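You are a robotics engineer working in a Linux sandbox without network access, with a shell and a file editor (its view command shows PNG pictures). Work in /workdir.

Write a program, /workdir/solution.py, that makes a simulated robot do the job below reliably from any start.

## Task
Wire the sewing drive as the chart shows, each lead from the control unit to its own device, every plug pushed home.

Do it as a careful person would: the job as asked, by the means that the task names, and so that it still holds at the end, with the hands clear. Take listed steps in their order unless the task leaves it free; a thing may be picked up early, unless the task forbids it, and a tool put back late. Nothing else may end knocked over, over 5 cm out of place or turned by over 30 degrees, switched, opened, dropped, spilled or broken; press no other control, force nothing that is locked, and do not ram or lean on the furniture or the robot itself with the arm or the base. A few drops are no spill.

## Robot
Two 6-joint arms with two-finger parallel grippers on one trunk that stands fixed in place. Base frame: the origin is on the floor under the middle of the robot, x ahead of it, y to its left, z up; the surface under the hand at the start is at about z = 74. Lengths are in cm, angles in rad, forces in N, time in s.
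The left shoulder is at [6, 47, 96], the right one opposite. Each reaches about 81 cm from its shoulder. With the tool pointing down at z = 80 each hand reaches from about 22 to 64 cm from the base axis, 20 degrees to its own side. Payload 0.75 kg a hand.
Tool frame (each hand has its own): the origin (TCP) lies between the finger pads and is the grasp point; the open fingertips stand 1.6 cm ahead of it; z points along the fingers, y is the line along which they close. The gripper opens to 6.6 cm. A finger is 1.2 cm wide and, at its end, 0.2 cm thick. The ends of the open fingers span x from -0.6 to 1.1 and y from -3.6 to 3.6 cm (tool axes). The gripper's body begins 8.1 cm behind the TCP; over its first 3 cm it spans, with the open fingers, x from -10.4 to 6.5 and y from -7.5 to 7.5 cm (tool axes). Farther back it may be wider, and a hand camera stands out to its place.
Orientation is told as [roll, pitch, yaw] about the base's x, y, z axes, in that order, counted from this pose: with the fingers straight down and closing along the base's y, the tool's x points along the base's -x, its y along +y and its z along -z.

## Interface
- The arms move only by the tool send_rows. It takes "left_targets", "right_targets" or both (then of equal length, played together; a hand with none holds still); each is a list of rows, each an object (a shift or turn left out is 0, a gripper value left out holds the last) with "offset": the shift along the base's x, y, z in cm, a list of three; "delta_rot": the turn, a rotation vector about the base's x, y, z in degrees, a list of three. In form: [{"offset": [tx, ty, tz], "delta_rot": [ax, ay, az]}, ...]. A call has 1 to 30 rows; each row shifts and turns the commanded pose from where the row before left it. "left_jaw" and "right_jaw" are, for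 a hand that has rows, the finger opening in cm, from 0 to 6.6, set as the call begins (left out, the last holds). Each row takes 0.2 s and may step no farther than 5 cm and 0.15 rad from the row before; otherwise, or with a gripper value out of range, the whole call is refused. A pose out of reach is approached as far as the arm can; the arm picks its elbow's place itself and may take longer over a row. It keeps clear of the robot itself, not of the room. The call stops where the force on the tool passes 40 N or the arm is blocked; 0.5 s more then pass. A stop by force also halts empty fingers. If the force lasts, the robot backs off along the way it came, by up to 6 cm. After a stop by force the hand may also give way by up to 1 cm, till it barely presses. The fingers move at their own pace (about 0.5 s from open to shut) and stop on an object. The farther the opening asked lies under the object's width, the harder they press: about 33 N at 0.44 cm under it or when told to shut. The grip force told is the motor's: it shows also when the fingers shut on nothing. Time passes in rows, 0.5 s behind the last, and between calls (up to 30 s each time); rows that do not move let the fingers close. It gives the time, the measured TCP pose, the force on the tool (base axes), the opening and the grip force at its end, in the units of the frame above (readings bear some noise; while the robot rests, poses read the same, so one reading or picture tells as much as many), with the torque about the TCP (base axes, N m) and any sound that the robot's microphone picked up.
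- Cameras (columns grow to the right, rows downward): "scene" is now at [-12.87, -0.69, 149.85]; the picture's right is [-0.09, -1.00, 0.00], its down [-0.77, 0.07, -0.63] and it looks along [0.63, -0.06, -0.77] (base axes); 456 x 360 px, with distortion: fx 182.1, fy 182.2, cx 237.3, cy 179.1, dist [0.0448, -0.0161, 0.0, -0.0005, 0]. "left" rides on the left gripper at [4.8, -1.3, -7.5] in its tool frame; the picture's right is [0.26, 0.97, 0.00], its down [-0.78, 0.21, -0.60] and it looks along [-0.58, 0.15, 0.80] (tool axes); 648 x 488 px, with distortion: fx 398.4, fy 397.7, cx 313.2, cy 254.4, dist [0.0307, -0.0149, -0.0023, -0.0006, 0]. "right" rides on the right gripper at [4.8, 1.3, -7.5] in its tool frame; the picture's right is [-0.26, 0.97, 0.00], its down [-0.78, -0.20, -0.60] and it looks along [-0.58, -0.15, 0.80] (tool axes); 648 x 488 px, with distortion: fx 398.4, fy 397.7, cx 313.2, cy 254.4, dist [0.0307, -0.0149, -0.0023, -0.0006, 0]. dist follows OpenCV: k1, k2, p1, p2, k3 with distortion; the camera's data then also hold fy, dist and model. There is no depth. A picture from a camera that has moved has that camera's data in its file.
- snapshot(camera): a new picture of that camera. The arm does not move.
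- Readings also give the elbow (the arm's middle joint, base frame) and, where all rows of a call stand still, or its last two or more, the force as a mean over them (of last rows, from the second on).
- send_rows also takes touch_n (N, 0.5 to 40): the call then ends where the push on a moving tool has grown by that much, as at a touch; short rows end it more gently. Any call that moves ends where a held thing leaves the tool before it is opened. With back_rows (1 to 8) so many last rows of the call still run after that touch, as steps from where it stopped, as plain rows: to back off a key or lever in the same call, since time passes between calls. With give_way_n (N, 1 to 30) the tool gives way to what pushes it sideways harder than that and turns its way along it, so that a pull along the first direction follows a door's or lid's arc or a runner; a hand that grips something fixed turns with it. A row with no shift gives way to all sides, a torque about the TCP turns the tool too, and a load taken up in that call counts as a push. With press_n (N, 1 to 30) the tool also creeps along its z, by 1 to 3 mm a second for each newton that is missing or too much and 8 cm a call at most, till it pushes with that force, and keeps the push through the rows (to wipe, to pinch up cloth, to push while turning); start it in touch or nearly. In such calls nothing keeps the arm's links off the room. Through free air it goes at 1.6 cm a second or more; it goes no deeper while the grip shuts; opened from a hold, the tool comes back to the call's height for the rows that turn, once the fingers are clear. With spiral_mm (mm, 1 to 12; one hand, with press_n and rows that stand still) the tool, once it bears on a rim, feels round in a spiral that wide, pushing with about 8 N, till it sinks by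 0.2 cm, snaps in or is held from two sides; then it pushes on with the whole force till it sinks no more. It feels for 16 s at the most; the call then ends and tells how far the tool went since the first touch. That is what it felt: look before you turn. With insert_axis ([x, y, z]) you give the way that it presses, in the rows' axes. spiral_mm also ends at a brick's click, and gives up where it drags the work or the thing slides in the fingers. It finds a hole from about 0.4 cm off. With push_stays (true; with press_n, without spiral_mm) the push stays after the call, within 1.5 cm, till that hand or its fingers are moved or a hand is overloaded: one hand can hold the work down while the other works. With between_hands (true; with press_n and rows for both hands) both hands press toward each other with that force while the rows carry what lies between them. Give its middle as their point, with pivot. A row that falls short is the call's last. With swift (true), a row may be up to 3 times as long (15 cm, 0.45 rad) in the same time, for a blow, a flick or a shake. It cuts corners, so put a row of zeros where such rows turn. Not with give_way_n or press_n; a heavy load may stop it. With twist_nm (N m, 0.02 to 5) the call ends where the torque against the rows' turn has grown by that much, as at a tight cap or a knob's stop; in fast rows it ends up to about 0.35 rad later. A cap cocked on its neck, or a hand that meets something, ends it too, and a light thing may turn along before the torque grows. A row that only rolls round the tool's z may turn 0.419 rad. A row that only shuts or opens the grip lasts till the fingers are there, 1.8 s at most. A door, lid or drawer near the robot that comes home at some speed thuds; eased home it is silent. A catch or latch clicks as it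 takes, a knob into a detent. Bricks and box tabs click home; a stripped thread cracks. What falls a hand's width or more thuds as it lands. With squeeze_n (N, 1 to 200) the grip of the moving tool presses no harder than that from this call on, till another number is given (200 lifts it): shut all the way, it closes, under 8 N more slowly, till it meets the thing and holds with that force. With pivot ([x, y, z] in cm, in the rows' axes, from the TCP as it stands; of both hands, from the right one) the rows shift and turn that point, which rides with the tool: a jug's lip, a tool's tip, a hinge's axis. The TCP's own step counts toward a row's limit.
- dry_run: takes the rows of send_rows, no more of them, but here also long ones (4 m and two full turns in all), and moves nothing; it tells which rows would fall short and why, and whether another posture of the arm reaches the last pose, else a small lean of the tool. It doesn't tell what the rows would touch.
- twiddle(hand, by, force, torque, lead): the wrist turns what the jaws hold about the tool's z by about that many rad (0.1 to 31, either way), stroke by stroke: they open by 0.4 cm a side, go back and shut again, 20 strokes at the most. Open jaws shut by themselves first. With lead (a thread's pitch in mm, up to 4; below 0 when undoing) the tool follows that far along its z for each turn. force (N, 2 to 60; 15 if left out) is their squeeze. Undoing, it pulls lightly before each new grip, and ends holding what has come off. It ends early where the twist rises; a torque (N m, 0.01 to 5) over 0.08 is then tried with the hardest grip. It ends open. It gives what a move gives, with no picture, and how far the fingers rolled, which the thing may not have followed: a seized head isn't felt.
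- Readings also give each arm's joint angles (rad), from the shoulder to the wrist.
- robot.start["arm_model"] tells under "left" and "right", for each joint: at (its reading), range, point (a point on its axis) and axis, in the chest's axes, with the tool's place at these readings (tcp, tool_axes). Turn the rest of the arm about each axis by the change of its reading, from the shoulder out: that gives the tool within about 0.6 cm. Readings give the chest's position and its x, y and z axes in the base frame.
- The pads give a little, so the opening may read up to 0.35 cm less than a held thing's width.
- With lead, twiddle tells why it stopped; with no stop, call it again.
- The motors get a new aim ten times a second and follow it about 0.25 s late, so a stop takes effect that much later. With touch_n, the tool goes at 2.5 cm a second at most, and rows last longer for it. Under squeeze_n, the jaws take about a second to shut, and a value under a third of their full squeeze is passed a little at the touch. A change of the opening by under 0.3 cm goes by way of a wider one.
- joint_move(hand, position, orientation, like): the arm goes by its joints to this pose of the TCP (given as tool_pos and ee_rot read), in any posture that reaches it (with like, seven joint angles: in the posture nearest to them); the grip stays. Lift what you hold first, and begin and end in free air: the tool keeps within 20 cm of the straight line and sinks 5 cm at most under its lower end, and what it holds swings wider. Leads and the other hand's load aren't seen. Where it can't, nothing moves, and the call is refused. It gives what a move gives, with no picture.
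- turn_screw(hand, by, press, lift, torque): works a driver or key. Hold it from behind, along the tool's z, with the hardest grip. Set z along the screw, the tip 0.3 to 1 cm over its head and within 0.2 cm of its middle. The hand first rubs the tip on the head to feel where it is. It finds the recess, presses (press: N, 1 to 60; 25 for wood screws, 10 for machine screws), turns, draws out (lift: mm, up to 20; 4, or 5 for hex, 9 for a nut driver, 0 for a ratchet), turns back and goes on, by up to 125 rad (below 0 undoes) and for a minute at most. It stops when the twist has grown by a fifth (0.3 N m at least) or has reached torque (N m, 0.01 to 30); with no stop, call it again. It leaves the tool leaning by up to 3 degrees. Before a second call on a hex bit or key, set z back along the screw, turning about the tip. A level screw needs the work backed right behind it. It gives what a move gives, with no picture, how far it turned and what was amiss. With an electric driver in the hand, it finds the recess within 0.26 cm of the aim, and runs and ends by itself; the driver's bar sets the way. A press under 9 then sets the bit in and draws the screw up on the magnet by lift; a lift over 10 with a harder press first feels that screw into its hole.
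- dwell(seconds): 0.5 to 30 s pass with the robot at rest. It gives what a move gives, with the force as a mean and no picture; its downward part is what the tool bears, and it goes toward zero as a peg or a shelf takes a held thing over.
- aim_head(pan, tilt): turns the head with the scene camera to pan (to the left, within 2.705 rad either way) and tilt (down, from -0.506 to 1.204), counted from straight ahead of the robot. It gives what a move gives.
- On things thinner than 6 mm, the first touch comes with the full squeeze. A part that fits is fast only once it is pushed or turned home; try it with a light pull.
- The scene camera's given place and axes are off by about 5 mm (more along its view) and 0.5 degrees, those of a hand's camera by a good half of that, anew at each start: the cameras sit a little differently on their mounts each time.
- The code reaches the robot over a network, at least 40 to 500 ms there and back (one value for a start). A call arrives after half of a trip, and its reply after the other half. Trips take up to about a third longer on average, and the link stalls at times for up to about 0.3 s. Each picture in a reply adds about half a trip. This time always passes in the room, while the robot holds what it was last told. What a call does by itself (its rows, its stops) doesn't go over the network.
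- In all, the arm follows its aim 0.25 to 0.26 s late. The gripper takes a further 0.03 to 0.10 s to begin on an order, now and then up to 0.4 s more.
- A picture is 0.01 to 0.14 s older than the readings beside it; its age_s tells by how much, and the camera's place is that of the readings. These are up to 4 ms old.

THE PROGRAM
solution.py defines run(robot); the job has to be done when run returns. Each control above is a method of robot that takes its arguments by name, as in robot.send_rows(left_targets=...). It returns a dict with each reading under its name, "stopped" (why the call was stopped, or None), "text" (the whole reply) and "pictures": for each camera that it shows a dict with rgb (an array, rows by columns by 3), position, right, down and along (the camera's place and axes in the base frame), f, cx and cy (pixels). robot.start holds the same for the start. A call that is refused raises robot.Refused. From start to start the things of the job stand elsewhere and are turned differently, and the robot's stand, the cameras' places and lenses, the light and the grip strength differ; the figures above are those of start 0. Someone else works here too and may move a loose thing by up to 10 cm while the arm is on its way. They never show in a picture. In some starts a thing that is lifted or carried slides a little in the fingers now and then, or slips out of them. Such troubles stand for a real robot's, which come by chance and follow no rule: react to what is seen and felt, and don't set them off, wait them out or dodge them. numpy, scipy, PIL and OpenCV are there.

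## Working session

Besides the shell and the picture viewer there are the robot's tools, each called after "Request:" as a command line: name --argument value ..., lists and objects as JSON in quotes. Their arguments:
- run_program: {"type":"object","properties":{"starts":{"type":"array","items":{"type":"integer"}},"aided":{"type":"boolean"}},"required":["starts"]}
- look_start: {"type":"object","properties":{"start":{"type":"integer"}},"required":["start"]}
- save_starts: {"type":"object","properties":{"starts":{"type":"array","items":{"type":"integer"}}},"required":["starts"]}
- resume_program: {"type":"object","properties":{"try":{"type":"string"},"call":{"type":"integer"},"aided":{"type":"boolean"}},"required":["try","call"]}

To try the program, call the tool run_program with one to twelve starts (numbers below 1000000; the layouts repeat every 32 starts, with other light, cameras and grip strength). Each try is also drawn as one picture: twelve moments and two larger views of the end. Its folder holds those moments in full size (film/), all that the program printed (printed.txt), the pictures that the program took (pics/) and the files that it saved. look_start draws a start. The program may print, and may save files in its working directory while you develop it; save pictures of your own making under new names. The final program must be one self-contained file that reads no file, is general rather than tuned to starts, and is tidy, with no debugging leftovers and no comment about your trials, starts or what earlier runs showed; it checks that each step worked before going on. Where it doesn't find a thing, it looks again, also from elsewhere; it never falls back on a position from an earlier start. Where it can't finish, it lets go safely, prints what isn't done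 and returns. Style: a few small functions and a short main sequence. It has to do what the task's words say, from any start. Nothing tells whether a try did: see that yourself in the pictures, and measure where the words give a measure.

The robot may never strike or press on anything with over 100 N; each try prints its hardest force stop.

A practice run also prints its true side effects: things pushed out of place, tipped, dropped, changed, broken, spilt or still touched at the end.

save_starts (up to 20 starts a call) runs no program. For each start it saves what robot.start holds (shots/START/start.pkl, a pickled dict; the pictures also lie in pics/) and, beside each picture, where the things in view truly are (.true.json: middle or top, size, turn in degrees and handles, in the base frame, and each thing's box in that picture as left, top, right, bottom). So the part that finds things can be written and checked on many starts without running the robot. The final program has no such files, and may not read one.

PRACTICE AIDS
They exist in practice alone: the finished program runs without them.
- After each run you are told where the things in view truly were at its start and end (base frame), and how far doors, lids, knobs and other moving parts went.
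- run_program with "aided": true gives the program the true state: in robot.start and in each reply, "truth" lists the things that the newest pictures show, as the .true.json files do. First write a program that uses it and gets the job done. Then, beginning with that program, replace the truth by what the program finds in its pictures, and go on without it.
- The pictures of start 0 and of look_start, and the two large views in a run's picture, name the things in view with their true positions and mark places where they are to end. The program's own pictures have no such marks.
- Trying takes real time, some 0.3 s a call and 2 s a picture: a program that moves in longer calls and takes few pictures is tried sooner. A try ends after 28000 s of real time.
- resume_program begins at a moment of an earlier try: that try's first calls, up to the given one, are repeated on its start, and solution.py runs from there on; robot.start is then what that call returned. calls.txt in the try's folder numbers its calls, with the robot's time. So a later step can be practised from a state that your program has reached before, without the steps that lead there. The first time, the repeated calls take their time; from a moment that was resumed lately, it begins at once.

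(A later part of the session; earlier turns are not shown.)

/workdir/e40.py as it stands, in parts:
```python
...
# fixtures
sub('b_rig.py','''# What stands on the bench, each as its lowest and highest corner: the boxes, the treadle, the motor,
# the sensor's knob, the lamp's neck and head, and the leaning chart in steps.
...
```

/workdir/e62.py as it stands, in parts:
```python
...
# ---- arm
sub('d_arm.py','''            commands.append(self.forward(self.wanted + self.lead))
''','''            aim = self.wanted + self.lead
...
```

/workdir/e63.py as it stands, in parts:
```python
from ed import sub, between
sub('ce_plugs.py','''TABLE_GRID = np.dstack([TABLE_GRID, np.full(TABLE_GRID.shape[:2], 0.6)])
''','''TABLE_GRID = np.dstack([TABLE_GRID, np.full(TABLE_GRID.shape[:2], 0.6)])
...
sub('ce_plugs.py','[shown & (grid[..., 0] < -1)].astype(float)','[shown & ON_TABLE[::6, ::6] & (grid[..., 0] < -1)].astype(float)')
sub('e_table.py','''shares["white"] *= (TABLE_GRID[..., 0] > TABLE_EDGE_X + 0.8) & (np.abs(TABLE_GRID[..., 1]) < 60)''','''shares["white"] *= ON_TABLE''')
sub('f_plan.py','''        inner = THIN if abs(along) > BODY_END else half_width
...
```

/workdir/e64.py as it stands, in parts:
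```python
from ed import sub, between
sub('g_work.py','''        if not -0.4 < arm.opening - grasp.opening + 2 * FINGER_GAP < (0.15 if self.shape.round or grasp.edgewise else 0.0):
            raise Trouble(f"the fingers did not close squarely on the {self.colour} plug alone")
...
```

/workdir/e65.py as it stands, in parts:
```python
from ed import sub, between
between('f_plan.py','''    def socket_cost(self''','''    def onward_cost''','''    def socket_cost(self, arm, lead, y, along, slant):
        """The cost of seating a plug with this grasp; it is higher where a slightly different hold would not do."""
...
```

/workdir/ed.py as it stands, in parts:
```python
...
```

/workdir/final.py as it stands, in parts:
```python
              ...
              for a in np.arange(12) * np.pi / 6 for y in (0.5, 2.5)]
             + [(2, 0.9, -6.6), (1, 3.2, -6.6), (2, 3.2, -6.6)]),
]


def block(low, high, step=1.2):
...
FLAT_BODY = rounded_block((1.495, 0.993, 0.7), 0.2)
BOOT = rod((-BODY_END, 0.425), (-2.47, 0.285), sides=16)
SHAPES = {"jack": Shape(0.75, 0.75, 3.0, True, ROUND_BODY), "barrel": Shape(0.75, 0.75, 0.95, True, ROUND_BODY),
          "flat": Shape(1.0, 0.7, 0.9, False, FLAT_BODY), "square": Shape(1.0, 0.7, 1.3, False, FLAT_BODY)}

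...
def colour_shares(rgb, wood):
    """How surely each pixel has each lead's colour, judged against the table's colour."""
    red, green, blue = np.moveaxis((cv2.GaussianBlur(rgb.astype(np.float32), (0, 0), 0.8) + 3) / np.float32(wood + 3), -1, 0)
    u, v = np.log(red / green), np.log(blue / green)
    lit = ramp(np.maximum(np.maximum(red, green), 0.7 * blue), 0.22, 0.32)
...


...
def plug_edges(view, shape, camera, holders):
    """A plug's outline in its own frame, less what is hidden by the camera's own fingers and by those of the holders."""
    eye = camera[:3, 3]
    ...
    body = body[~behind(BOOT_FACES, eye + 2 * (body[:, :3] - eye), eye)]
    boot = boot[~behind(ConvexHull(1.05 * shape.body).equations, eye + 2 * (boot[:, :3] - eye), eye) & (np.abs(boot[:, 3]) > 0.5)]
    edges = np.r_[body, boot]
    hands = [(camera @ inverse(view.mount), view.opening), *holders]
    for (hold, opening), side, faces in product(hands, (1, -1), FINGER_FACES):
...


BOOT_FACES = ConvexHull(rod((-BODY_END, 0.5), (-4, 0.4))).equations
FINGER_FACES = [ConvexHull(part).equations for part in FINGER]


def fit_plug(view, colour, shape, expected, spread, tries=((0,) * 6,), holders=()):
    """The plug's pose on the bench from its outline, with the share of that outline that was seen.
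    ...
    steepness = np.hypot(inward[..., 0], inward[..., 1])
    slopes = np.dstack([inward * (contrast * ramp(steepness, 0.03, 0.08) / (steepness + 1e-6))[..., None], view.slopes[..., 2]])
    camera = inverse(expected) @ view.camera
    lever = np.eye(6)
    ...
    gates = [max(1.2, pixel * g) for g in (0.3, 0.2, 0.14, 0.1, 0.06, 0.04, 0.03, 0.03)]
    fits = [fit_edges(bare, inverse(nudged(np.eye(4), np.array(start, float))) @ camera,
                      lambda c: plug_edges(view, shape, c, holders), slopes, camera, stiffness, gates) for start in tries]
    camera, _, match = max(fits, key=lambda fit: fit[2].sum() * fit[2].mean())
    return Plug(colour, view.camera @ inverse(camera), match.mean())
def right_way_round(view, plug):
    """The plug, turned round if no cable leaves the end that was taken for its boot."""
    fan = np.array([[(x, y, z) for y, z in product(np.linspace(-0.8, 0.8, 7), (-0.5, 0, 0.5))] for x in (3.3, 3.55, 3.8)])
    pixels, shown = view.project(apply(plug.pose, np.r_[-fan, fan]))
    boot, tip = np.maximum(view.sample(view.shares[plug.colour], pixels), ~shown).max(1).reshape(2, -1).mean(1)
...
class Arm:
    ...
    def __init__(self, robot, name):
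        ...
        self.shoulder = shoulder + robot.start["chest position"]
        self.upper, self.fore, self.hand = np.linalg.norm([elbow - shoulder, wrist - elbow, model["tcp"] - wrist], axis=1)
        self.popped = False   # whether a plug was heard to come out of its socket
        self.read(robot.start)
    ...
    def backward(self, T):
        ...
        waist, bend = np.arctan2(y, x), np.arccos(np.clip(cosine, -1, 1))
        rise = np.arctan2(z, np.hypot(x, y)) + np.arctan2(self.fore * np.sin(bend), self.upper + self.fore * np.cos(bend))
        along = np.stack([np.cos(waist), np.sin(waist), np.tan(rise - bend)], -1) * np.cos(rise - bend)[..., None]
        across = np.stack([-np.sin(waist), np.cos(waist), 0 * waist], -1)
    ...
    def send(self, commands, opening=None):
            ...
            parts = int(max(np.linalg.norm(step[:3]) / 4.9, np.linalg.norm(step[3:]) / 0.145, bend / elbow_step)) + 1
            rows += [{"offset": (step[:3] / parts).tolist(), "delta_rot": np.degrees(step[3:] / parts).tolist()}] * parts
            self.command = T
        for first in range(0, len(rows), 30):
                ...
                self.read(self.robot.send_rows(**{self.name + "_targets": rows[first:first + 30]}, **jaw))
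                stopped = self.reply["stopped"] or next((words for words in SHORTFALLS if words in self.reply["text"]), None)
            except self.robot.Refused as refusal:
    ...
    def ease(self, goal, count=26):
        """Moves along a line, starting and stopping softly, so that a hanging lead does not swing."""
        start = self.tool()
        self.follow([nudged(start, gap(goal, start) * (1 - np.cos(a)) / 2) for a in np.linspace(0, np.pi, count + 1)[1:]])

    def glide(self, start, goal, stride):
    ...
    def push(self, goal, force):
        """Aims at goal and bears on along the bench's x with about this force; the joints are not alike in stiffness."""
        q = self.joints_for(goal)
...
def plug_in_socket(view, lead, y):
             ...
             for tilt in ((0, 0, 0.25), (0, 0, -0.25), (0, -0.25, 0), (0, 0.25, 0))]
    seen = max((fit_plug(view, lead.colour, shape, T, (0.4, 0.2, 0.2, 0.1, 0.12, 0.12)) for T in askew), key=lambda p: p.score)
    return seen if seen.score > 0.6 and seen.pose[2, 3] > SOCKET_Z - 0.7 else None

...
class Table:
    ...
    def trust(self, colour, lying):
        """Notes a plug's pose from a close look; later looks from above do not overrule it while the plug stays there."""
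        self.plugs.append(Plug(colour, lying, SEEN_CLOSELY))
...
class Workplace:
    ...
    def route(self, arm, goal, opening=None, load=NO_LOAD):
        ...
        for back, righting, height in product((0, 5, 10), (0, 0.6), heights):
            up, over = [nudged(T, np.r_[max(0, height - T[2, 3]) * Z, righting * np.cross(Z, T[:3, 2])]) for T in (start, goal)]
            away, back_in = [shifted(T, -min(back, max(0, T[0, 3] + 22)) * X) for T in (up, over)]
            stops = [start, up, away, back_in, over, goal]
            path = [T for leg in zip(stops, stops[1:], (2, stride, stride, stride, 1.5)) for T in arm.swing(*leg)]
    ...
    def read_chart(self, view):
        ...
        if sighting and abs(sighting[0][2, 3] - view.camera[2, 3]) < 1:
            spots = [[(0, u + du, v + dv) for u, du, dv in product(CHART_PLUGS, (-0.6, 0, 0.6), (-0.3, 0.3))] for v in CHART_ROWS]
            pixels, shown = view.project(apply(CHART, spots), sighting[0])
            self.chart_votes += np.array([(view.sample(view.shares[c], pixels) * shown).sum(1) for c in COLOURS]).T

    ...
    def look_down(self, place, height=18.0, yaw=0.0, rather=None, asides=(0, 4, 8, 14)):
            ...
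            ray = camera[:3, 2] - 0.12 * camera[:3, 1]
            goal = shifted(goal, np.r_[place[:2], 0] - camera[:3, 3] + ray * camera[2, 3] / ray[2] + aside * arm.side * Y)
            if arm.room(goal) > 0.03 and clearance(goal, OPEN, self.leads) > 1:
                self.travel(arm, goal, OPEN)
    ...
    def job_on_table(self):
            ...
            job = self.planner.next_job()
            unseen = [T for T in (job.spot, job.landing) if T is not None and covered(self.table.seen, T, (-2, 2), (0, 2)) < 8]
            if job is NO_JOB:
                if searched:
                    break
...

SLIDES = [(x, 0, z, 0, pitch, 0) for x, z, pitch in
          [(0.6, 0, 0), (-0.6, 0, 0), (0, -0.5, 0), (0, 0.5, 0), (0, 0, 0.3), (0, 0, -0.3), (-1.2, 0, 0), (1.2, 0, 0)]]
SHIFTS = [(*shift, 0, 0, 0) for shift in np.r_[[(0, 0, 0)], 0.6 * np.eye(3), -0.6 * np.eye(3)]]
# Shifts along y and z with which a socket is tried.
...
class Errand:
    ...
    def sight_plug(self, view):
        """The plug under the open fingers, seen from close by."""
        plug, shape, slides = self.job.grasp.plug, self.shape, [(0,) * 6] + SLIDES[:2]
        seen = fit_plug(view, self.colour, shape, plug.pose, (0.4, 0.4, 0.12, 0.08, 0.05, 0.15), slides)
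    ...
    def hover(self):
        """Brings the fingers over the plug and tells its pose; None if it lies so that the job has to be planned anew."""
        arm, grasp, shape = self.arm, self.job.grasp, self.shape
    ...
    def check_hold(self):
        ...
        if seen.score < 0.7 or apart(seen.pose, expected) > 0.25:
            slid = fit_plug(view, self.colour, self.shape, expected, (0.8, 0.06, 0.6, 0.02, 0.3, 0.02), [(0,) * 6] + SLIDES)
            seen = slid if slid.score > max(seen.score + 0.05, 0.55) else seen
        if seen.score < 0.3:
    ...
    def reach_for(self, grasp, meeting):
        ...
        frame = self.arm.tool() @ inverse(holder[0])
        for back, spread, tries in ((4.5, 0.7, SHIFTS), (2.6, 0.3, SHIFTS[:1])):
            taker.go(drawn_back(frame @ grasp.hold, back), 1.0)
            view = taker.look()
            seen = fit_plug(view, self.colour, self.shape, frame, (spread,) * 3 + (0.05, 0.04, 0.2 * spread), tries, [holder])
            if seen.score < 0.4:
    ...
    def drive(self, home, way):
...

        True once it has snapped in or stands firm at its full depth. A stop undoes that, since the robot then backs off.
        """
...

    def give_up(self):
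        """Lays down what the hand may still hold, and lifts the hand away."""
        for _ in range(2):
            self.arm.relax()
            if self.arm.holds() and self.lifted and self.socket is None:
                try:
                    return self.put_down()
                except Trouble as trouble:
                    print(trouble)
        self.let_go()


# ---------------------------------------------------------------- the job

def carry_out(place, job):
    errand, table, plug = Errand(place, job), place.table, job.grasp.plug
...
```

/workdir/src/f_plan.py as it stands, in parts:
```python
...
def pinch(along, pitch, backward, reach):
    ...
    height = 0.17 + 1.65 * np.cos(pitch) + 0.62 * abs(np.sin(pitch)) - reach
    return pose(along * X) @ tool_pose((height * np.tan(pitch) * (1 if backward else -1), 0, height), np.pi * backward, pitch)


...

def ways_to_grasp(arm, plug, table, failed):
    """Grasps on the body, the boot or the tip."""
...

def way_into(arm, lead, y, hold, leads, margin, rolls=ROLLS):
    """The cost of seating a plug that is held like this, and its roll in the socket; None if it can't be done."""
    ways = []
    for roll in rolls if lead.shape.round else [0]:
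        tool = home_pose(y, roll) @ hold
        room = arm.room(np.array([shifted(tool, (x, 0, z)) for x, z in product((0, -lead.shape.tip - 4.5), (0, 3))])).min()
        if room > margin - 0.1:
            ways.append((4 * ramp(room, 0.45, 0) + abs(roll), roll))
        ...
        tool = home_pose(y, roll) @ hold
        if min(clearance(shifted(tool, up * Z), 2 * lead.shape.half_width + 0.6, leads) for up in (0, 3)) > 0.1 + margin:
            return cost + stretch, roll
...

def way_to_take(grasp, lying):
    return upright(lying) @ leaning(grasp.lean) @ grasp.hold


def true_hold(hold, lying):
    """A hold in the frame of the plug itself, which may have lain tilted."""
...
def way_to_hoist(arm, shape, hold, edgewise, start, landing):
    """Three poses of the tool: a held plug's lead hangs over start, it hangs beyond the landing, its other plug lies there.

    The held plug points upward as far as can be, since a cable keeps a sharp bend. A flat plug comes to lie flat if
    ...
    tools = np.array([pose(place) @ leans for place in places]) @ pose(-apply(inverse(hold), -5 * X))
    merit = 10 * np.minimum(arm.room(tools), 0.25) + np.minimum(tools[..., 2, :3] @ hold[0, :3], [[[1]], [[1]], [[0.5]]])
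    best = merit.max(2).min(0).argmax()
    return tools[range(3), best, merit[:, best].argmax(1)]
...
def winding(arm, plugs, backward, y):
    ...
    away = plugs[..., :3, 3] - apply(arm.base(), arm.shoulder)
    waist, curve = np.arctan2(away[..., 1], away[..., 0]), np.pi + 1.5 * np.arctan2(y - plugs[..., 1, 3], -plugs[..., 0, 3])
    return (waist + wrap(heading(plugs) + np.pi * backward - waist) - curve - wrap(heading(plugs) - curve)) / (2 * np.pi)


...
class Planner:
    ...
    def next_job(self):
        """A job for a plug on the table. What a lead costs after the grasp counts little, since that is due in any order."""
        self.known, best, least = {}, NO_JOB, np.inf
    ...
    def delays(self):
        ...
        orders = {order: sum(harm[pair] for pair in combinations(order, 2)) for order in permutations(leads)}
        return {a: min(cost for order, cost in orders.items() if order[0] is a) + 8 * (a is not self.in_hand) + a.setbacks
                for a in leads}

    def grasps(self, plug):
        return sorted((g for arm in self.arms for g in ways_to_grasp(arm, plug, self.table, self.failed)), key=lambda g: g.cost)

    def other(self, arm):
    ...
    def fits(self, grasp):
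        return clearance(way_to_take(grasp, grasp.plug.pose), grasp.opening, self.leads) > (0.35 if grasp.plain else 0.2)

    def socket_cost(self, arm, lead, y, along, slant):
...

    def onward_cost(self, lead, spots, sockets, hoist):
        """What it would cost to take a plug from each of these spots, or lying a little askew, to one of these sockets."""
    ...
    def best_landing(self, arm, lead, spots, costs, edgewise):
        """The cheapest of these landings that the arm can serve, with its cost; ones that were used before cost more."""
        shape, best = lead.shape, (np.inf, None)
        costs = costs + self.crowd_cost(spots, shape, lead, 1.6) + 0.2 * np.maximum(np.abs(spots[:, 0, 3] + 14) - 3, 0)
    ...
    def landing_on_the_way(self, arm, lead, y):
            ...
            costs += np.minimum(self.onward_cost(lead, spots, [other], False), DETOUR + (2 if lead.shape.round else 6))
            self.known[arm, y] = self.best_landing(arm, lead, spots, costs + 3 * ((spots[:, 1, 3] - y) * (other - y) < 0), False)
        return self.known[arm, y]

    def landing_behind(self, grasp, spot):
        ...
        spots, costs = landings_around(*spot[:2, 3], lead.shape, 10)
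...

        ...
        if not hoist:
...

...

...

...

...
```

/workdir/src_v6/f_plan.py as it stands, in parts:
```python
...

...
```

```bash
cd /workdir && sed -i 's/^def view_of(s):/L.truth_gap=lambda p:""\ndef view_of(s):/' t57.py && python t57.py > /tmp/before.txt; wc -l /tmp/before.txt; rm -rf src_v9; cp -r src src_v9; cat > e66.py <<'EOF'
from ed import sub, between
f='ce_plugs.py'
sub(f,'''    red, green, blue = np.moveaxis((cv2.GaussianBlur(rgb.astype(np.float32), (0, 0), 0.8) + 3) / np.float32(wood + 3), -1, 0)
''','''    smooth = cv2.GaussianBlur(rgb.astype(np.float32), (0, 0), 0.8)
    red, green, blue = np.moveaxis((smooth + 3) / np.float32(wood + 3), -1, 0)
''')
sub(f,'''less what is hidden by the camera's own fingers and by those of the holders."""''','''less what the camera's own fingers and those of the holders hide."""''')
sub(f,'''    boot = boot[~behind(ConvexHull(1.05 * shape.body).equations, eye + 2 * (boot[:, :3] - eye), eye) & (np.abs(boot[:, 3]) > 0.5)]
    edges = np.r_[body, boot]
''','''    boot = boot[~behind(ConvexHull(1.05 * shape.body).equations, eye + 2 * (boot[:, :3] - eye), eye)]
    edges = np.r_[body, boot[np.abs(boot[:, 3]) > 0.5]]
''')
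sub(f,'''    slopes = np.dstack([inward * (contrast * ramp(steepness, 0.03, 0.08) / (steepness + 1e-6))[..., None], view.slopes[..., 2]])
''','''    gain = contrast * ramp(steepness, 0.03, 0.08) / (steepness + 1e-6)
    slopes = np.dstack([inward * gain[..., None], view.slopes[..., 2]])
''')
sub(f,'''    fits = [fit_edges(bare, inverse(nudged(np.eye(4), np.array(start, float))) @ camera,
                      lambda c: plug_edges(view, shape, c, holders), slopes, camera, stiffness, gates) for start in tries]
''','''    starts = [inverse(nudged(np.eye(4), np.array(step, float))) @ camera for step in tries]
    fits = [fit_edges(bare, start, lambda c: plug_edges(view, shape, c, holders), slopes, camera, stiffness, gates)
            for start in starts]
''')
sub(f,'''    fan = np.array([[(x, y, z) for y, z in product(np.linspace(-0.8, 0.8, 7), (-0.5, 0, 0.5))] for x in (3.3, 3.55, 3.8)])
''','''    fan = np.array([list(product([x], np.linspace(-0.8, 0.8, 7), (-0.5, 0, 0.5))) for x in (3.3, 3.55, 3.8)])
''')
sub(f,'''BOOT_FACES = ConvexHull(rod((-BODY_END, 0.5), (-4, 0.4))).equations
FINGER_FACES = [ConvexHull(part).equations for part in FINGER]


''','')
sub(f,'''BOOT = rod((-BODY_END, 0.425), (-2.47, 0.285), sides=16)
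''','''BOOT = rod((-BODY_END, 0.425), (-2.47, 0.285), sides=16)
BOOT_FACES = ConvexHull(rod((-BODY_END, 0.5), (-4, 0.4))).equations
''')
sub('b_rig.py','''             + [(2, 0.9, -6.6), (1, 3.2, -6.6), (2, 3.2, -6.6)]),
]
''','''             + [(2, 0.9, -6.6), (1, 3.2, -6.6), (2, 3.2, -6.6)]),
]
FINGER_FACES = [ConvexHull(part).equations for part in FINGER]
''')
f='d_arm.py'
sub(f,'''        self.upper, self.fore, self.hand = np.linalg.norm([elbow - shoulder, wrist - elbow, model["tcp"] - wrist], axis=1)
''','''        links = np.diff([shoulder, elbow, wrist, model["tcp"]], axis=0)
        self.upper, self.fore, self.hand = np.linalg.norm(links, axis=1)
''')
sub(f,'''        rise = np.arctan2(z, np.hypot(x, y)) + np.arctan2(self.fore * np.sin(bend), self.upper + self.fore * np.cos(bend))
''','''        rise = np.arctan2(self.fore * np.sin(bend), self.upper + self.fore * np.cos(bend))
        rise = rise + np.arctan2(z, np.hypot(x, y))
''')
sub(f,'''            rows += [{"offset": (step[:3] / parts).tolist(), "delta_rot": np.degrees(step[3:] / parts).tolist()}] * parts
''','''            step = step / parts
            rows += [{"offset": step[:3].tolist(), "delta_rot": np.degrees(step[3:]).tolist()}] * parts
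''')
sub(f,'''next((words for words in SHORTFALLS if words in self.reply["text"]), None)''','''next((s for s in SHORTFALLS if s in self.reply["text"]), None)''')
sub(f,'''        start = self.tool()
        self.follow([nudged(start, gap(goal, start) * (1 - np.cos(a)) / 2) for a in np.linspace(0, np.pi, count + 1)[1:]])
''','''        start, shares = self.tool(), (1 - np.cos(np.linspace(0, np.pi, count + 1)[1:])) / 2
        self.follow([nudged(start, share * gap(goal, start)) for share in shares])
''')
sub(f,'''with about this force; the joints are not alike in stiffness."""''','''with about this force, allowing for each joint's give."""''')
f='e_table.py'
sub(f,'''    seen = max((fit_plug(view, lead.colour, shape, T, (0.4, 0.2, 0.2, 0.1, 0.12, 0.12)) for T in askew), key=lambda p: p.score)
''','''    fits = [fit_plug(view, lead.colour, shape, T, (0.4, 0.2, 0.2, 0.1, 0.12, 0.12)) for T in askew]
    seen = max(fits, key=lambda fit: fit.score)
''')
sub(f,'''"""Notes a plug's pose from a close look; later looks from above do not overrule it while the plug stays there."""''','''"""Notes a plug's pose from a close look, which looks from above do not overrule while it stays there."""''')
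f='f_plan.py'
sub(f,'''    return pose(along * X) @ tool_pose((height * np.tan(pitch) * (1 if backward else -1), 0, height), np.pi * backward, pitch)
''','''    ahead = along + height * np.tan(pitch) * (1 if backward else -1)
    return tool_pose((ahead, 0, height), np.pi * backward, pitch)
''')
between(f,'def ways_to_grasp(','def way_into(','''def cable_cost(cables, frame, shape, along, inner):
    """The cost of the cables round a grasp, and whether one crosses the plug ahead of the fingers."""
    pads = (along - 0.85, along + 0.85)
    crossed = covered(cables, frame, (along, BODY_END + shape.tip + 0.5), (0, shape.half_width + 0.5)) > 0.4
    hooked = covered(np.float32(cables > 1), frame, (-BODY_END - 2, pads[1]), (0, shape.half_width + 1)) > 0.5
    under_pads = covered(cables, frame, pads, (inner + 0.15, inner + FINGER_GAP + 0.5))
    return 6 * under_pads + 4 * covered(cables, frame, pads, (0, inner)) + 2 * crossed + 3 * hooked, crossed


def ways_to_grasp(arm, plug, table, failed):
    """Grasps on the body, the boot or the tip."""
    shape, frame, (cables, others) = table.leads[plug.colour].shape, upright(plug.pose), table.crowd(plug)
    roll = roll_of(plug.pose, shape)
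    edgewise = abs(roll) > np.pi / 4
    askew = roll - edgewise * np.sign(roll) * np.pi / 2
    half_width, half_height = (shape.half_height, shape.half_width) if edgewise else shape[:2]
    tried = [g for g in failed if g.plug.colour == plug.colour and apart(g.plug.pose, plug.pose) < 2.5]
    for along in [a for a in ALONGS if a < BODY_END + shape.tip - 1]:
        inner = THIN if abs(along) > BODY_END else half_width
        hindrance, crossed = cable_cost(cables, frame, shape, along, inner)
        for lean, cost in ways_to_lean(shape, frame, askew, abs(along) < BODY_END):
            reach = axis_height(shape, roll) - (inner + FINGER_GAP + 0.1) * abs(np.sin(lean))
            cost += ALONGS[along] + hindrance + 6 * ramp(plug.score, 0.7, 0.45)
            for pitch, backward in product(PITCHES, (False, True)) if reach > 0.3 else ():
                hold = pinch(along, pitch, backward, min(reach, half_height))
                slant = tilt_of(plug.pose) + (-pitch if backward else pitch)
                room, overhang = arm.room(frame @ leaning(lean) @ hold), -2.2 * np.sin(slant)
                if room > 0.02 and (along > -BODY_END or overhang < 0.1):
                    fingers = (along - 0.8 + min(overhang, 0), along + 0.8 + max(overhang, 0))
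                    extra = 12 * covered(others, frame, fingers, (inner + 0.15, inner + FINGER_GAP + 0.5))
                    extra += 4 * ramp(room, 0.3, 0) + 1.5 * abs(pitch - 0.4)
                    extra += sum(1 + 2 * (g.along == along) + (g.slant == slant) + (g.arm is arm) for g in tried)
                    plain = not (backward or edgewise) and reach > 0.45 and 0 <= slant < 0.75 and -1 < along < 0.5
                    yield Grasp(cost + extra, arm, plug, along, slant, backward, hold, lean, edgewise,
                                2 * (inner + FINGER_GAP), plain, crossed)


''')
sub(f,'''    ways = []
    for roll in rolls''','''    ways, opening = [], 2 * lead.shape.half_width + 0.6
    for roll in rolls''')
sub(f,'''        room = arm.room(np.array([shifted(tool, (x, 0, z)) for x, z in product((0, -lead.shape.tip - 4.5), (0, 3))])).min()
''','''        approach = [shifted(tool, (x, 0, z)) for x, z in product((0, -lead.shape.tip - 4.5), (0, 3))]
        room = arm.room(np.array(approach)).min()
''')
sub(f,'''shifted(tool, up * Z), 2 * lead.shape.half_width + 0.6, leads)''','''shifted(tool, up * Z), opening, leads)''')
sub(f,'''"""Three poses of the tool: a held plug's lead hangs over start, it hangs beyond the landing, its other plug lies there.
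''','''"""Three poses of the tool: the held lead hangs over start, then beyond the landing, then its other plug lies there.
''')
sub(f,'''    merit = 10 * np.minimum(arm.room(tools), 0.25) + np.minimum(tools[..., 2, :3] @ hold[0, :3], [[[1]], [[1]], [[0.5]]])
''','''    upward = np.minimum(tools[..., 2, :3] @ hold[0, :3], [[[1]], [[1]], [[0.5]]])
    merit = 10 * np.minimum(arm.room(tools), 0.25) + upward
''')
sub(f,'''    waist, curve = np.arctan2(away[..., 1], away[..., 0]), np.pi + 1.5 * np.arctan2(y - plugs[..., 1, 3], -plugs[..., 0, 3])
    return (waist + wrap(heading(plugs) + np.pi * backward - waist) - curve - wrap(heading(plugs) - curve)) / (2 * np.pi)
''','''    waist, yaw = np.arctan2(away[..., 1], away[..., 0]), heading(plugs)
    curve = np.pi + 1.5 * np.arctan2(y - plugs[..., 1, 3], -plugs[..., 0, 3])
    return (waist + wrap(yaw + np.pi * backward - waist) - curve - wrap(yaw - curve)) / (2 * np.pi)
''')
sub(f,'''What a lead costs after the grasp counts little, since that is due in any order."""''','''Costs after the grasp count little, since they are due in any order."""''')
sub(f,'''        return {a: min(cost for order, cost in orders.items() if order[0] is a) + 8 * (a is not self.in_hand) + a.setbacks
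                for a in leads}
''','''        least = {lead: min(cost for order, cost in orders.items() if order[0] is lead) for lead in leads}
        return {lead: least[lead] + 8 * (lead is not self.in_hand) + lead.setbacks for lead in leads}
''')
sub(f,'''        return sorted((g for arm in self.arms for g in ways_to_grasp(arm, plug, self.table, self.failed)), key=lambda g: g.cost)
''','''        grasps = [g for arm in self.arms for g in ways_to_grasp(arm, plug, self.table, self.failed)]
        return sorted(grasps, key=lambda g: g.cost)
''')
sub(f,'''        return clearance(way_to_take(grasp, grasp.plug.pose), grasp.opening, self.leads) > (0.35 if grasp.plain else 0.2)
''','''        tool = upright(grasp.plug.pose) @ leaning(grasp.lean) @ grasp.hold
        return clearance(tool, grasp.opening, self.leads) > (0.35 if grasp.plain else 0.2)
''')
sub(f,'''def way_to_take(grasp, lying):
    return upright(lying) @ leaning(grasp.lean) @ grasp.hold


''','')
between(f,'''    def onward_cost(''','''        shape, best = lead.shape''','''    def entry_cost(self, arm, lead, sockets, slant, hoist):
        """The least cost of seating a plug that is grasped at this slant in one of these sockets."""
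        cost = min(self.socket_cost(arm, lead, y, a, slant) + ALONGS[a] for y, a in product(sockets, (-0.1, -0.55)))
        if hoist and cost < HOPELESS:
            return min(self.socket_cost(arm, lead, y, -0.55, slant) + self.landing_on_the_way(arm, lead, y)[0]
                       for y in sockets)
        return cost

    def onward_cost(self, lead, spots, sockets, hoist):
        """The cost of taking a plug from each of these spots, where it may lie askew, to one of these sockets."""
        spots = np.array([spots @ pose(axes=turn(askew * Z)) for askew in (0, 0.5, -0.5)])
        costs = np.full(spots.shape[:-2], HOPELESS)
        for arm, pitch in product(self.arms, PITCHES[2:]):
            entry = self.entry_cost(arm, lead, sockets, pitch, hoist)
            if entry < HOPELESS:
                room = arm.room(spots @ pinch(-0.1, pitch, False, lead.shape.half_height))
                taking = 4 * ramp(room, 0.35, 0.05) + 1.5 * abs(pitch - 0.4) + HOPELESS * (room < 0.05)
                costs = np.minimum(costs, entry + taking)
        return np.average(costs, axis=0, weights=(3, 1, 1))

    def crowd_cost(self, spots, shape, but, scatter):
        """What lies under and next to a plug that comes down at each of these spots, give or take the scatter."""
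        crowd = np.maximum(*self.table.crowd(but))
        crowd = cv2.GaussianBlur(crowd, (0, 0), sigmaX=1.6 * scatter / CELL, sigmaY=scatter / CELL)
        under = covered(crowd, spots, (-2.2, 2 + shape.tip), (0.2, 1), 0.4)
        return (under + covered(crowd, spots, (-1.8, 1.8), (1, 2.6), 0.4)) * (1.5 if shape.round else 2.0)

    def best_landing(self, arm, lead, spots, costs, edgewise):
        """The cheapest of these landings that the arm can serve, with its cost; those already used cost more."""
''')
sub(f,'''            self.known[arm, y] = self.best_landing(arm, lead, spots, costs + 3 * ((spots[:, 1, 3] - y) * (other - y) < 0), False)
''','''            costs += 3 * ((spots[:, 1, 3] - y) * (other - y) < 0)
            self.known[arm, y] = self.best_landing(arm, lead, spots, costs, False)
''')
sub(f,'''        return self.best_landing(grasp.arm, lead, spots, 2 * costs + 2 * ramp(spots[:, :3, 0] @ spot[:3, 0], -1, 1) ** 2 * (1 if lead.shape.round else 4),
                                 grasp.edgewise)
''','''        bend = ramp(spots[:, :3, 0] @ spot[:3, 0], -1, 1) ** 2 * (2 if lead.shape.round else 8)
        return self.best_landing(grasp.arm, lead, spots, 2 * costs + bend, grasp.edgewise)
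''')
between(f,'''        if abs(roll_of(plug.pose, lead.shape)) > np.pi / 4:''','''    def best_spot(''','''        if abs(roll_of(plug.pose, lead.shape)) > np.pi / 4:
            cost += self.giving_cost(lead, spots)
        if not hoist:
            cost += self.slack_cost(plug, spots)
        return spots, cost + 0.03 * np.linalg.norm(spots[:, :3, 3] - plug.pose[:3, 3], axis=1)

    def giving_cost(self, lead, spots):
        """How awkward each of these spots is for the hand that is to pass an edgewise plug on."""
        givers = [self.other(arm) for arm, y in product(self.arms, lead.empty_sockets()) if self.taking(arm, lead, y)]
        holds = [pinch(GIVING, pitch, pitch > 0, 1) for pitch in (-0.35, 0.35, 0.6)]
        room = np.max([arm.room(spots @ hold) for arm, hold in product(givers or self.arms, holds)], 0)
        return 8 * ramp(room, 0.35, 0.05)

    def slack_cost(self, plug, spots):
        """For a cable that is nearly taut, or that has to bend back, with its plug at each of these spots."""
        lead = self.leads[plug.colour]
        ends = [p.pose for p in self.table.loose(lead) if p is not plug]
        ends += [shifted(home_pose(y), -5 * X) for y in lead.home] + [plug.pose @ pose(-15 * X)]
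        cable = spots[:, :3, 3] - ends[0][:3, 3]
        slack = CABLE_LENGTH - np.linalg.norm(cable, axis=1)
        taut = np.maximum(5 - slack, 0) + len(lead.home) * 0.06 * np.maximum(18 - slack, 0) ** 2
        return taut + 1.5 * (1 - (spots[:, :3, 0] * unit(cable)).sum(1))

    def twist_cost(self, grasp, spots):
        """For the turns that a begun lead is twisted by at each of these spots, and after going on from there."""
        lead = self.leads[grasp.plug.colour]
        if not lead.home:
            return 0
        (first,), (y,) = lead.home, lead.empty_sockets()
        arm = min(self.arms, key=lambda arm: min(self.socket_cost(arm, lead, y, -0.55, pitch) for pitch in PITCHES[2:]))
        before, there = [winding(grasp.arm, T, grasp.backward, first) for T in (grasp.plug.pose, spots)]
        onward = winding(arm, home_pose(y), False, first) - winding(arm, spots, False, first)
        return 2.5 * (np.abs(there - before) + np.abs(there - before + onward))

''')
sub(f,'''        meetings = np.array([pose((x, giver.base()[1, 3] + y, 11), turn(yaw * Z) @ turn(-taker.side * lean * X))
                             for x, y, yaw, lean in product((-19, -15), range(-15, 16, 5), np.arange(-1.2, 1.3, 0.4), (0.5, 0.8, 1.05))])
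        tools = [(giver, giving_pose(meetings, taker, true_hold(given.hold, given.plug.pose))), (taker, meetings @ taken.hold)]
''','''        ways = product((-19, -15), range(-15, 16, 5), np.arange(-1.2, 1.3, 0.4), (0.5, 0.8, 1.05))
        meetings = np.array([pose((x, giver.base()[1, 3] + y, 11), turn(yaw * Z) @ turn(-taker.side * lean * X))
                             for x, y, yaw, lean in ways])
        tools = [(giver, giving_pose(meetings, taker, true_hold(given.hold, given.plug.pose))),
                 (taker, meetings @ taken.hold)]
''')
sub(f,'''            ways = [(g.cost + DETOUR + cost + 8 * ramp(slant - g.slant, 1.0, 0.5), y, slant)
                    for y in lead.empty_sockets() for slant, cost in self.taking(taker, lead, y).items() if slant - g.slant > 0.55]
''','''            ways = [(g.cost + DETOUR + cost + 8 * ramp(slant - g.slant, 1.0, 0.5), y, slant)
                    for y in lead.empty_sockets()
                    for slant, cost in self.taking(taker, lead, y).items() if slant - g.slant > 0.55]
''')
sub(f,'''            # A hoist folds the cable sharply under a backward grasp, and twists it if the plug ends up facing the landing.
            harm = (4 * g.backward + ramp(spots[:, 1, 0] * g.arm.side, 0.3, 0.9)) * (0 if lead.home else 1 if lead.shape.round else 2.5)
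''','''            # A hoist folds the cable under a backward grasp, and twists it if the plug ends up facing the landing.
            harm = 4 * g.backward + ramp(spots[:, 1, 0] * g.arm.side, 0.3, 0.9)
            harm *= 0 if lead.home else 1 if lead.shape.round else 2.5
''')
sub(f,'''        spots, costs = self.spots_for(grasp.plug._replace(pose=held), np.clip(held[1, 3], -38, 38) + np.arange(-10, 11, 2), False)
''','''        ys = np.clip(held[1, 3], -38, 38) + np.arange(-10, 11, 2)
        spots, costs = self.spots_for(grasp.plug._replace(pose=held), ys, False)
''')
f='g_work.py'
sub(f,'''            up, over = [nudged(T, np.r_[max(0, height - T[2, 3]) * Z, righting * np.cross(Z, T[:3, 2])]) for T in (start, goal)]
''','''            up, over = [nudged(T, np.r_[max(0, height - T[2, 3]) * Z, righting * np.cross(Z, T[:3, 2])])
                        for T in (start, goal)]
''')
sub(f,'''            spots = [[(0, u + du, v + dv) for u, du, dv in product(CHART_PLUGS, (-0.6, 0, 0.6), (-0.3, 0.3))] for v in CHART_ROWS]
''','''            spots = [[(0, u + du, v + dv) for u, du, dv in product(CHART_PLUGS, (-0.6, 0, 0.6), (-0.3, 0.3))]
                     for v in CHART_ROWS]
''')
sub(f,'''            goal = shifted(goal, np.r_[place[:2], 0] - camera[:3, 3] + ray * camera[2, 3] / ray[2] + aside * arm.side * Y)
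''','''            looked_at = camera[:3, 3] - ray * camera[2, 3] / ray[2]
            goal = shifted(goal, np.r_[place[:2], 0] - looked_at + aside * arm.side * Y)
''')
sub(f,'''            unseen = [T for T in (job.spot, job.landing) if T is not None and covered(self.table.seen, T, (-2, 2), (0, 2)) < 8]
''','''            unseen = [T for T in (job.spot, job.landing)
                      if T is not None and covered(self.table.seen, T, (-2, 2), (0, 2)) < 8]
''')
sub(f,'''None if it lies so that the job has to be planned anew."""''','''None if it lies so that a new plan is needed."""''')
sub(f,'''            slid = fit_plug(view, self.colour, self.shape, expected, (0.8, 0.06, 0.6, 0.02, 0.3, 0.02), [(0,) * 6] + SLIDES)
''','''            slid = fit_plug(view, self.colour, self.shape, expected, (0.8, 0.06, 0.6, 0.02, 0.3, 0.02), SLIDES)
''')
sub(f,'''SLIDES = [(x, 0, z, 0, pitch, 0) for x, z, pitch in
          [(0.6, 0, 0), (-0.6, 0, 0), (0, -0.5, 0), (0, 0.5, 0), (0, 0, 0.3), (0, 0, -0.3), (-1.2, 0, 0), (1.2, 0, 0)]]
''','''# Steps in a plug's frame from which a fit of its outline may start.
SLIDES = [(x, 0, z, 0, pitch, 0) for x, z, pitch in [(0, 0, 0), (0.6, 0, 0), (-0.6, 0, 0), (0, -0.5, 0), (0, 0.5, 0),
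                                                     (0, 0, 0.3), (0, 0, -0.3), (-1.2, 0, 0), (1.2, 0, 0)]]
''')
sub(f,'''self.shape, [(0,) * 6] + SLIDES[:2]''','''self.shape, SLIDES[:3]''')
sub(f,'''        for back, spread, tries in ((4.5, 0.7, SHIFTS), (2.6, 0.3, SHIFTS[:1])):''','''        for back, spread, tries in ((4.5, (0.7, 0.7, 0.7, 0.05, 0.04, 0.14), SHIFTS),
                                    (2.6, (0.3, 0.3, 0.3, 0.05, 0.04, 0.06), SHIFTS[:1])):''')
sub(f,'''frame, (spread,) * 3 + (0.05, 0.04, 0.2 * spread), tries, [holder])''','''frame, spread, tries, [holder])''')
sub(f,'''A stop undoes that, since the robot then backs off.''','''A stop undoes that: the robot then backs off.''')
EOF
python e66.py && python t57.py > /tmp/after.txt; diff /tmp/before.txt /tmp/after.txt && echo same; python build.py; awk 'length>120 {print FNR": "$0}' final.py
```

```text
43 /tmp/before.txt
same
1938 lines, longest 120
```

```bash
cd /workdir && cat build.py && python - <<'EOF'
import ast,re,collections,builtins
s=open('final.py').read();t=ast.parse(s)
words=collections.Counter(re.findall(r'[A-Za-z_]\w*',s))
defs=set()
for n in ast.walk(t):
    if isinstance(n,(ast.FunctionDef,ast.ClassDef)): defs.add(n.name)
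    if isinstance(n,ast.Name) and isinstance(n.ctx,ast.Store): defs.add(n.id)
    if isinstance(n,ast.Attribute) and isinstance(n.ctx,ast.Store): defs.add(n.attr)
    if isinstance(n,ast.arg): defs.add(n.arg)
    if isinstance(n,(ast.Import,ast.ImportFrom)): defs|={(a.asname or a.name) for a in n.names}
print('once:',[d for d in defs if words[d]==1])
print('undefined:',{n.id for n in ast.walk(t) if isinstance(n,ast.Name) and isinstance(n.ctx,ast.Load)}-defs-set(dir(builtins))-{'trouble','refusal'})
# unused locals / args
for f in ast.walk(t):
    if isinstance(f,ast.FunctionDef):
        st={n.id for n in ast.walk(f) if isinstance(n,ast.Name) and isinstance(n.ctx,ast.Store)}|{a.arg for a in f.args.args}
        ld={n.id for n in ast.walk(f) if isinstance(n,ast.Name) and isinstance(n.ctx,ast.Load)}
        u=st-ld-{'_','self'}
        if u: print('unused in',f.name,u)
attrs={n.attr for n in ast.walk(t) if isinstance(n,ast.Attribute) and isinstance(n.ctx,ast.Store)}-{n.attr for n in ast.walk(t) if isinstance(n,ast.Attribute) and isinstance(n.ctx,ast.Load)}
print('attrs never read',attrs)
L=sorted(((f.end_lineno-f.lineno+1,f.name) for f in ast.walk(t) if isinstance(f,ast.FunctionDef)),reverse=True);print(len(L),L[:8])
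EOF
grep -n "note\|truth\|peek\|open(\|located\|brief" final.py
```

```text
import glob,re
src=''.join(open(f).read() for f in sorted(glob.glob('/workdir/src/*.py')))
out='\n'.join(l for l in src.split('\n') if not l.strip().startswith('note('))
open('/workdir/final.py','w').write(out.rstrip()+'\n');compile(out,'final','exec')
assert 'note(' not in out
print(len(out.split('\n')),'lines, longest',max(map(len,out.split('\n'))))
once: ['run']
undefined: set()
attrs never read set()
187 [(35, 'fit_edges'), (26, 'ways_to_grasp'), (25, 'search_model'), (24, 'update'), (24, 'seat'), (24, 'fit_plug'), (23, 'drive'), (22, 'perform')]
```

```bash
cd /workdir && cat > e67.py <<'EOF'
from ed import sub, between
between('g_work.py','''    def give_up(self):''','''

# ---------------------------------------------------------------- the job''','''    def give_up(self):
        """Lays down what the hand may still hold, and lifts the hand away."""
        for attempt in range(3):
            self.arm.relax()
            aloft = self.arm.holds() and self.lifted and self.socket is None
            try:
                return self.put_down() if aloft and attempt < 2 else self.let_go()
            except Trouble as trouble:
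                print(trouble)
''')
EOF
python e67.py && python build.py && sed -n '/def give_up/,/^def carry_out/p' final.py; cat solution.py; ls flags.txt
```

```text
1937 lines, longest 120
    def give_up(self):
        """Lays down what the hand may still hold, and lifts the hand away."""
        for attempt in range(3):
            self.arm.relax()
            aloft = self.arm.holds() and self.lifted and self.socket is None
            try:
                return self.put_down() if aloft and attempt < 2 else self.let_go()
            except Trouble as trouble:
                print(trouble)


# ---------------------------------------------------------------- the job

def carry_out(place, job):
import os
os.environ['OPENBLAS_NUM_THREADS']='1'
import sys; sys.path.insert(0,'/workdir')
from devrun import runls: cannot access 'flags.txt': No such file or directory
```

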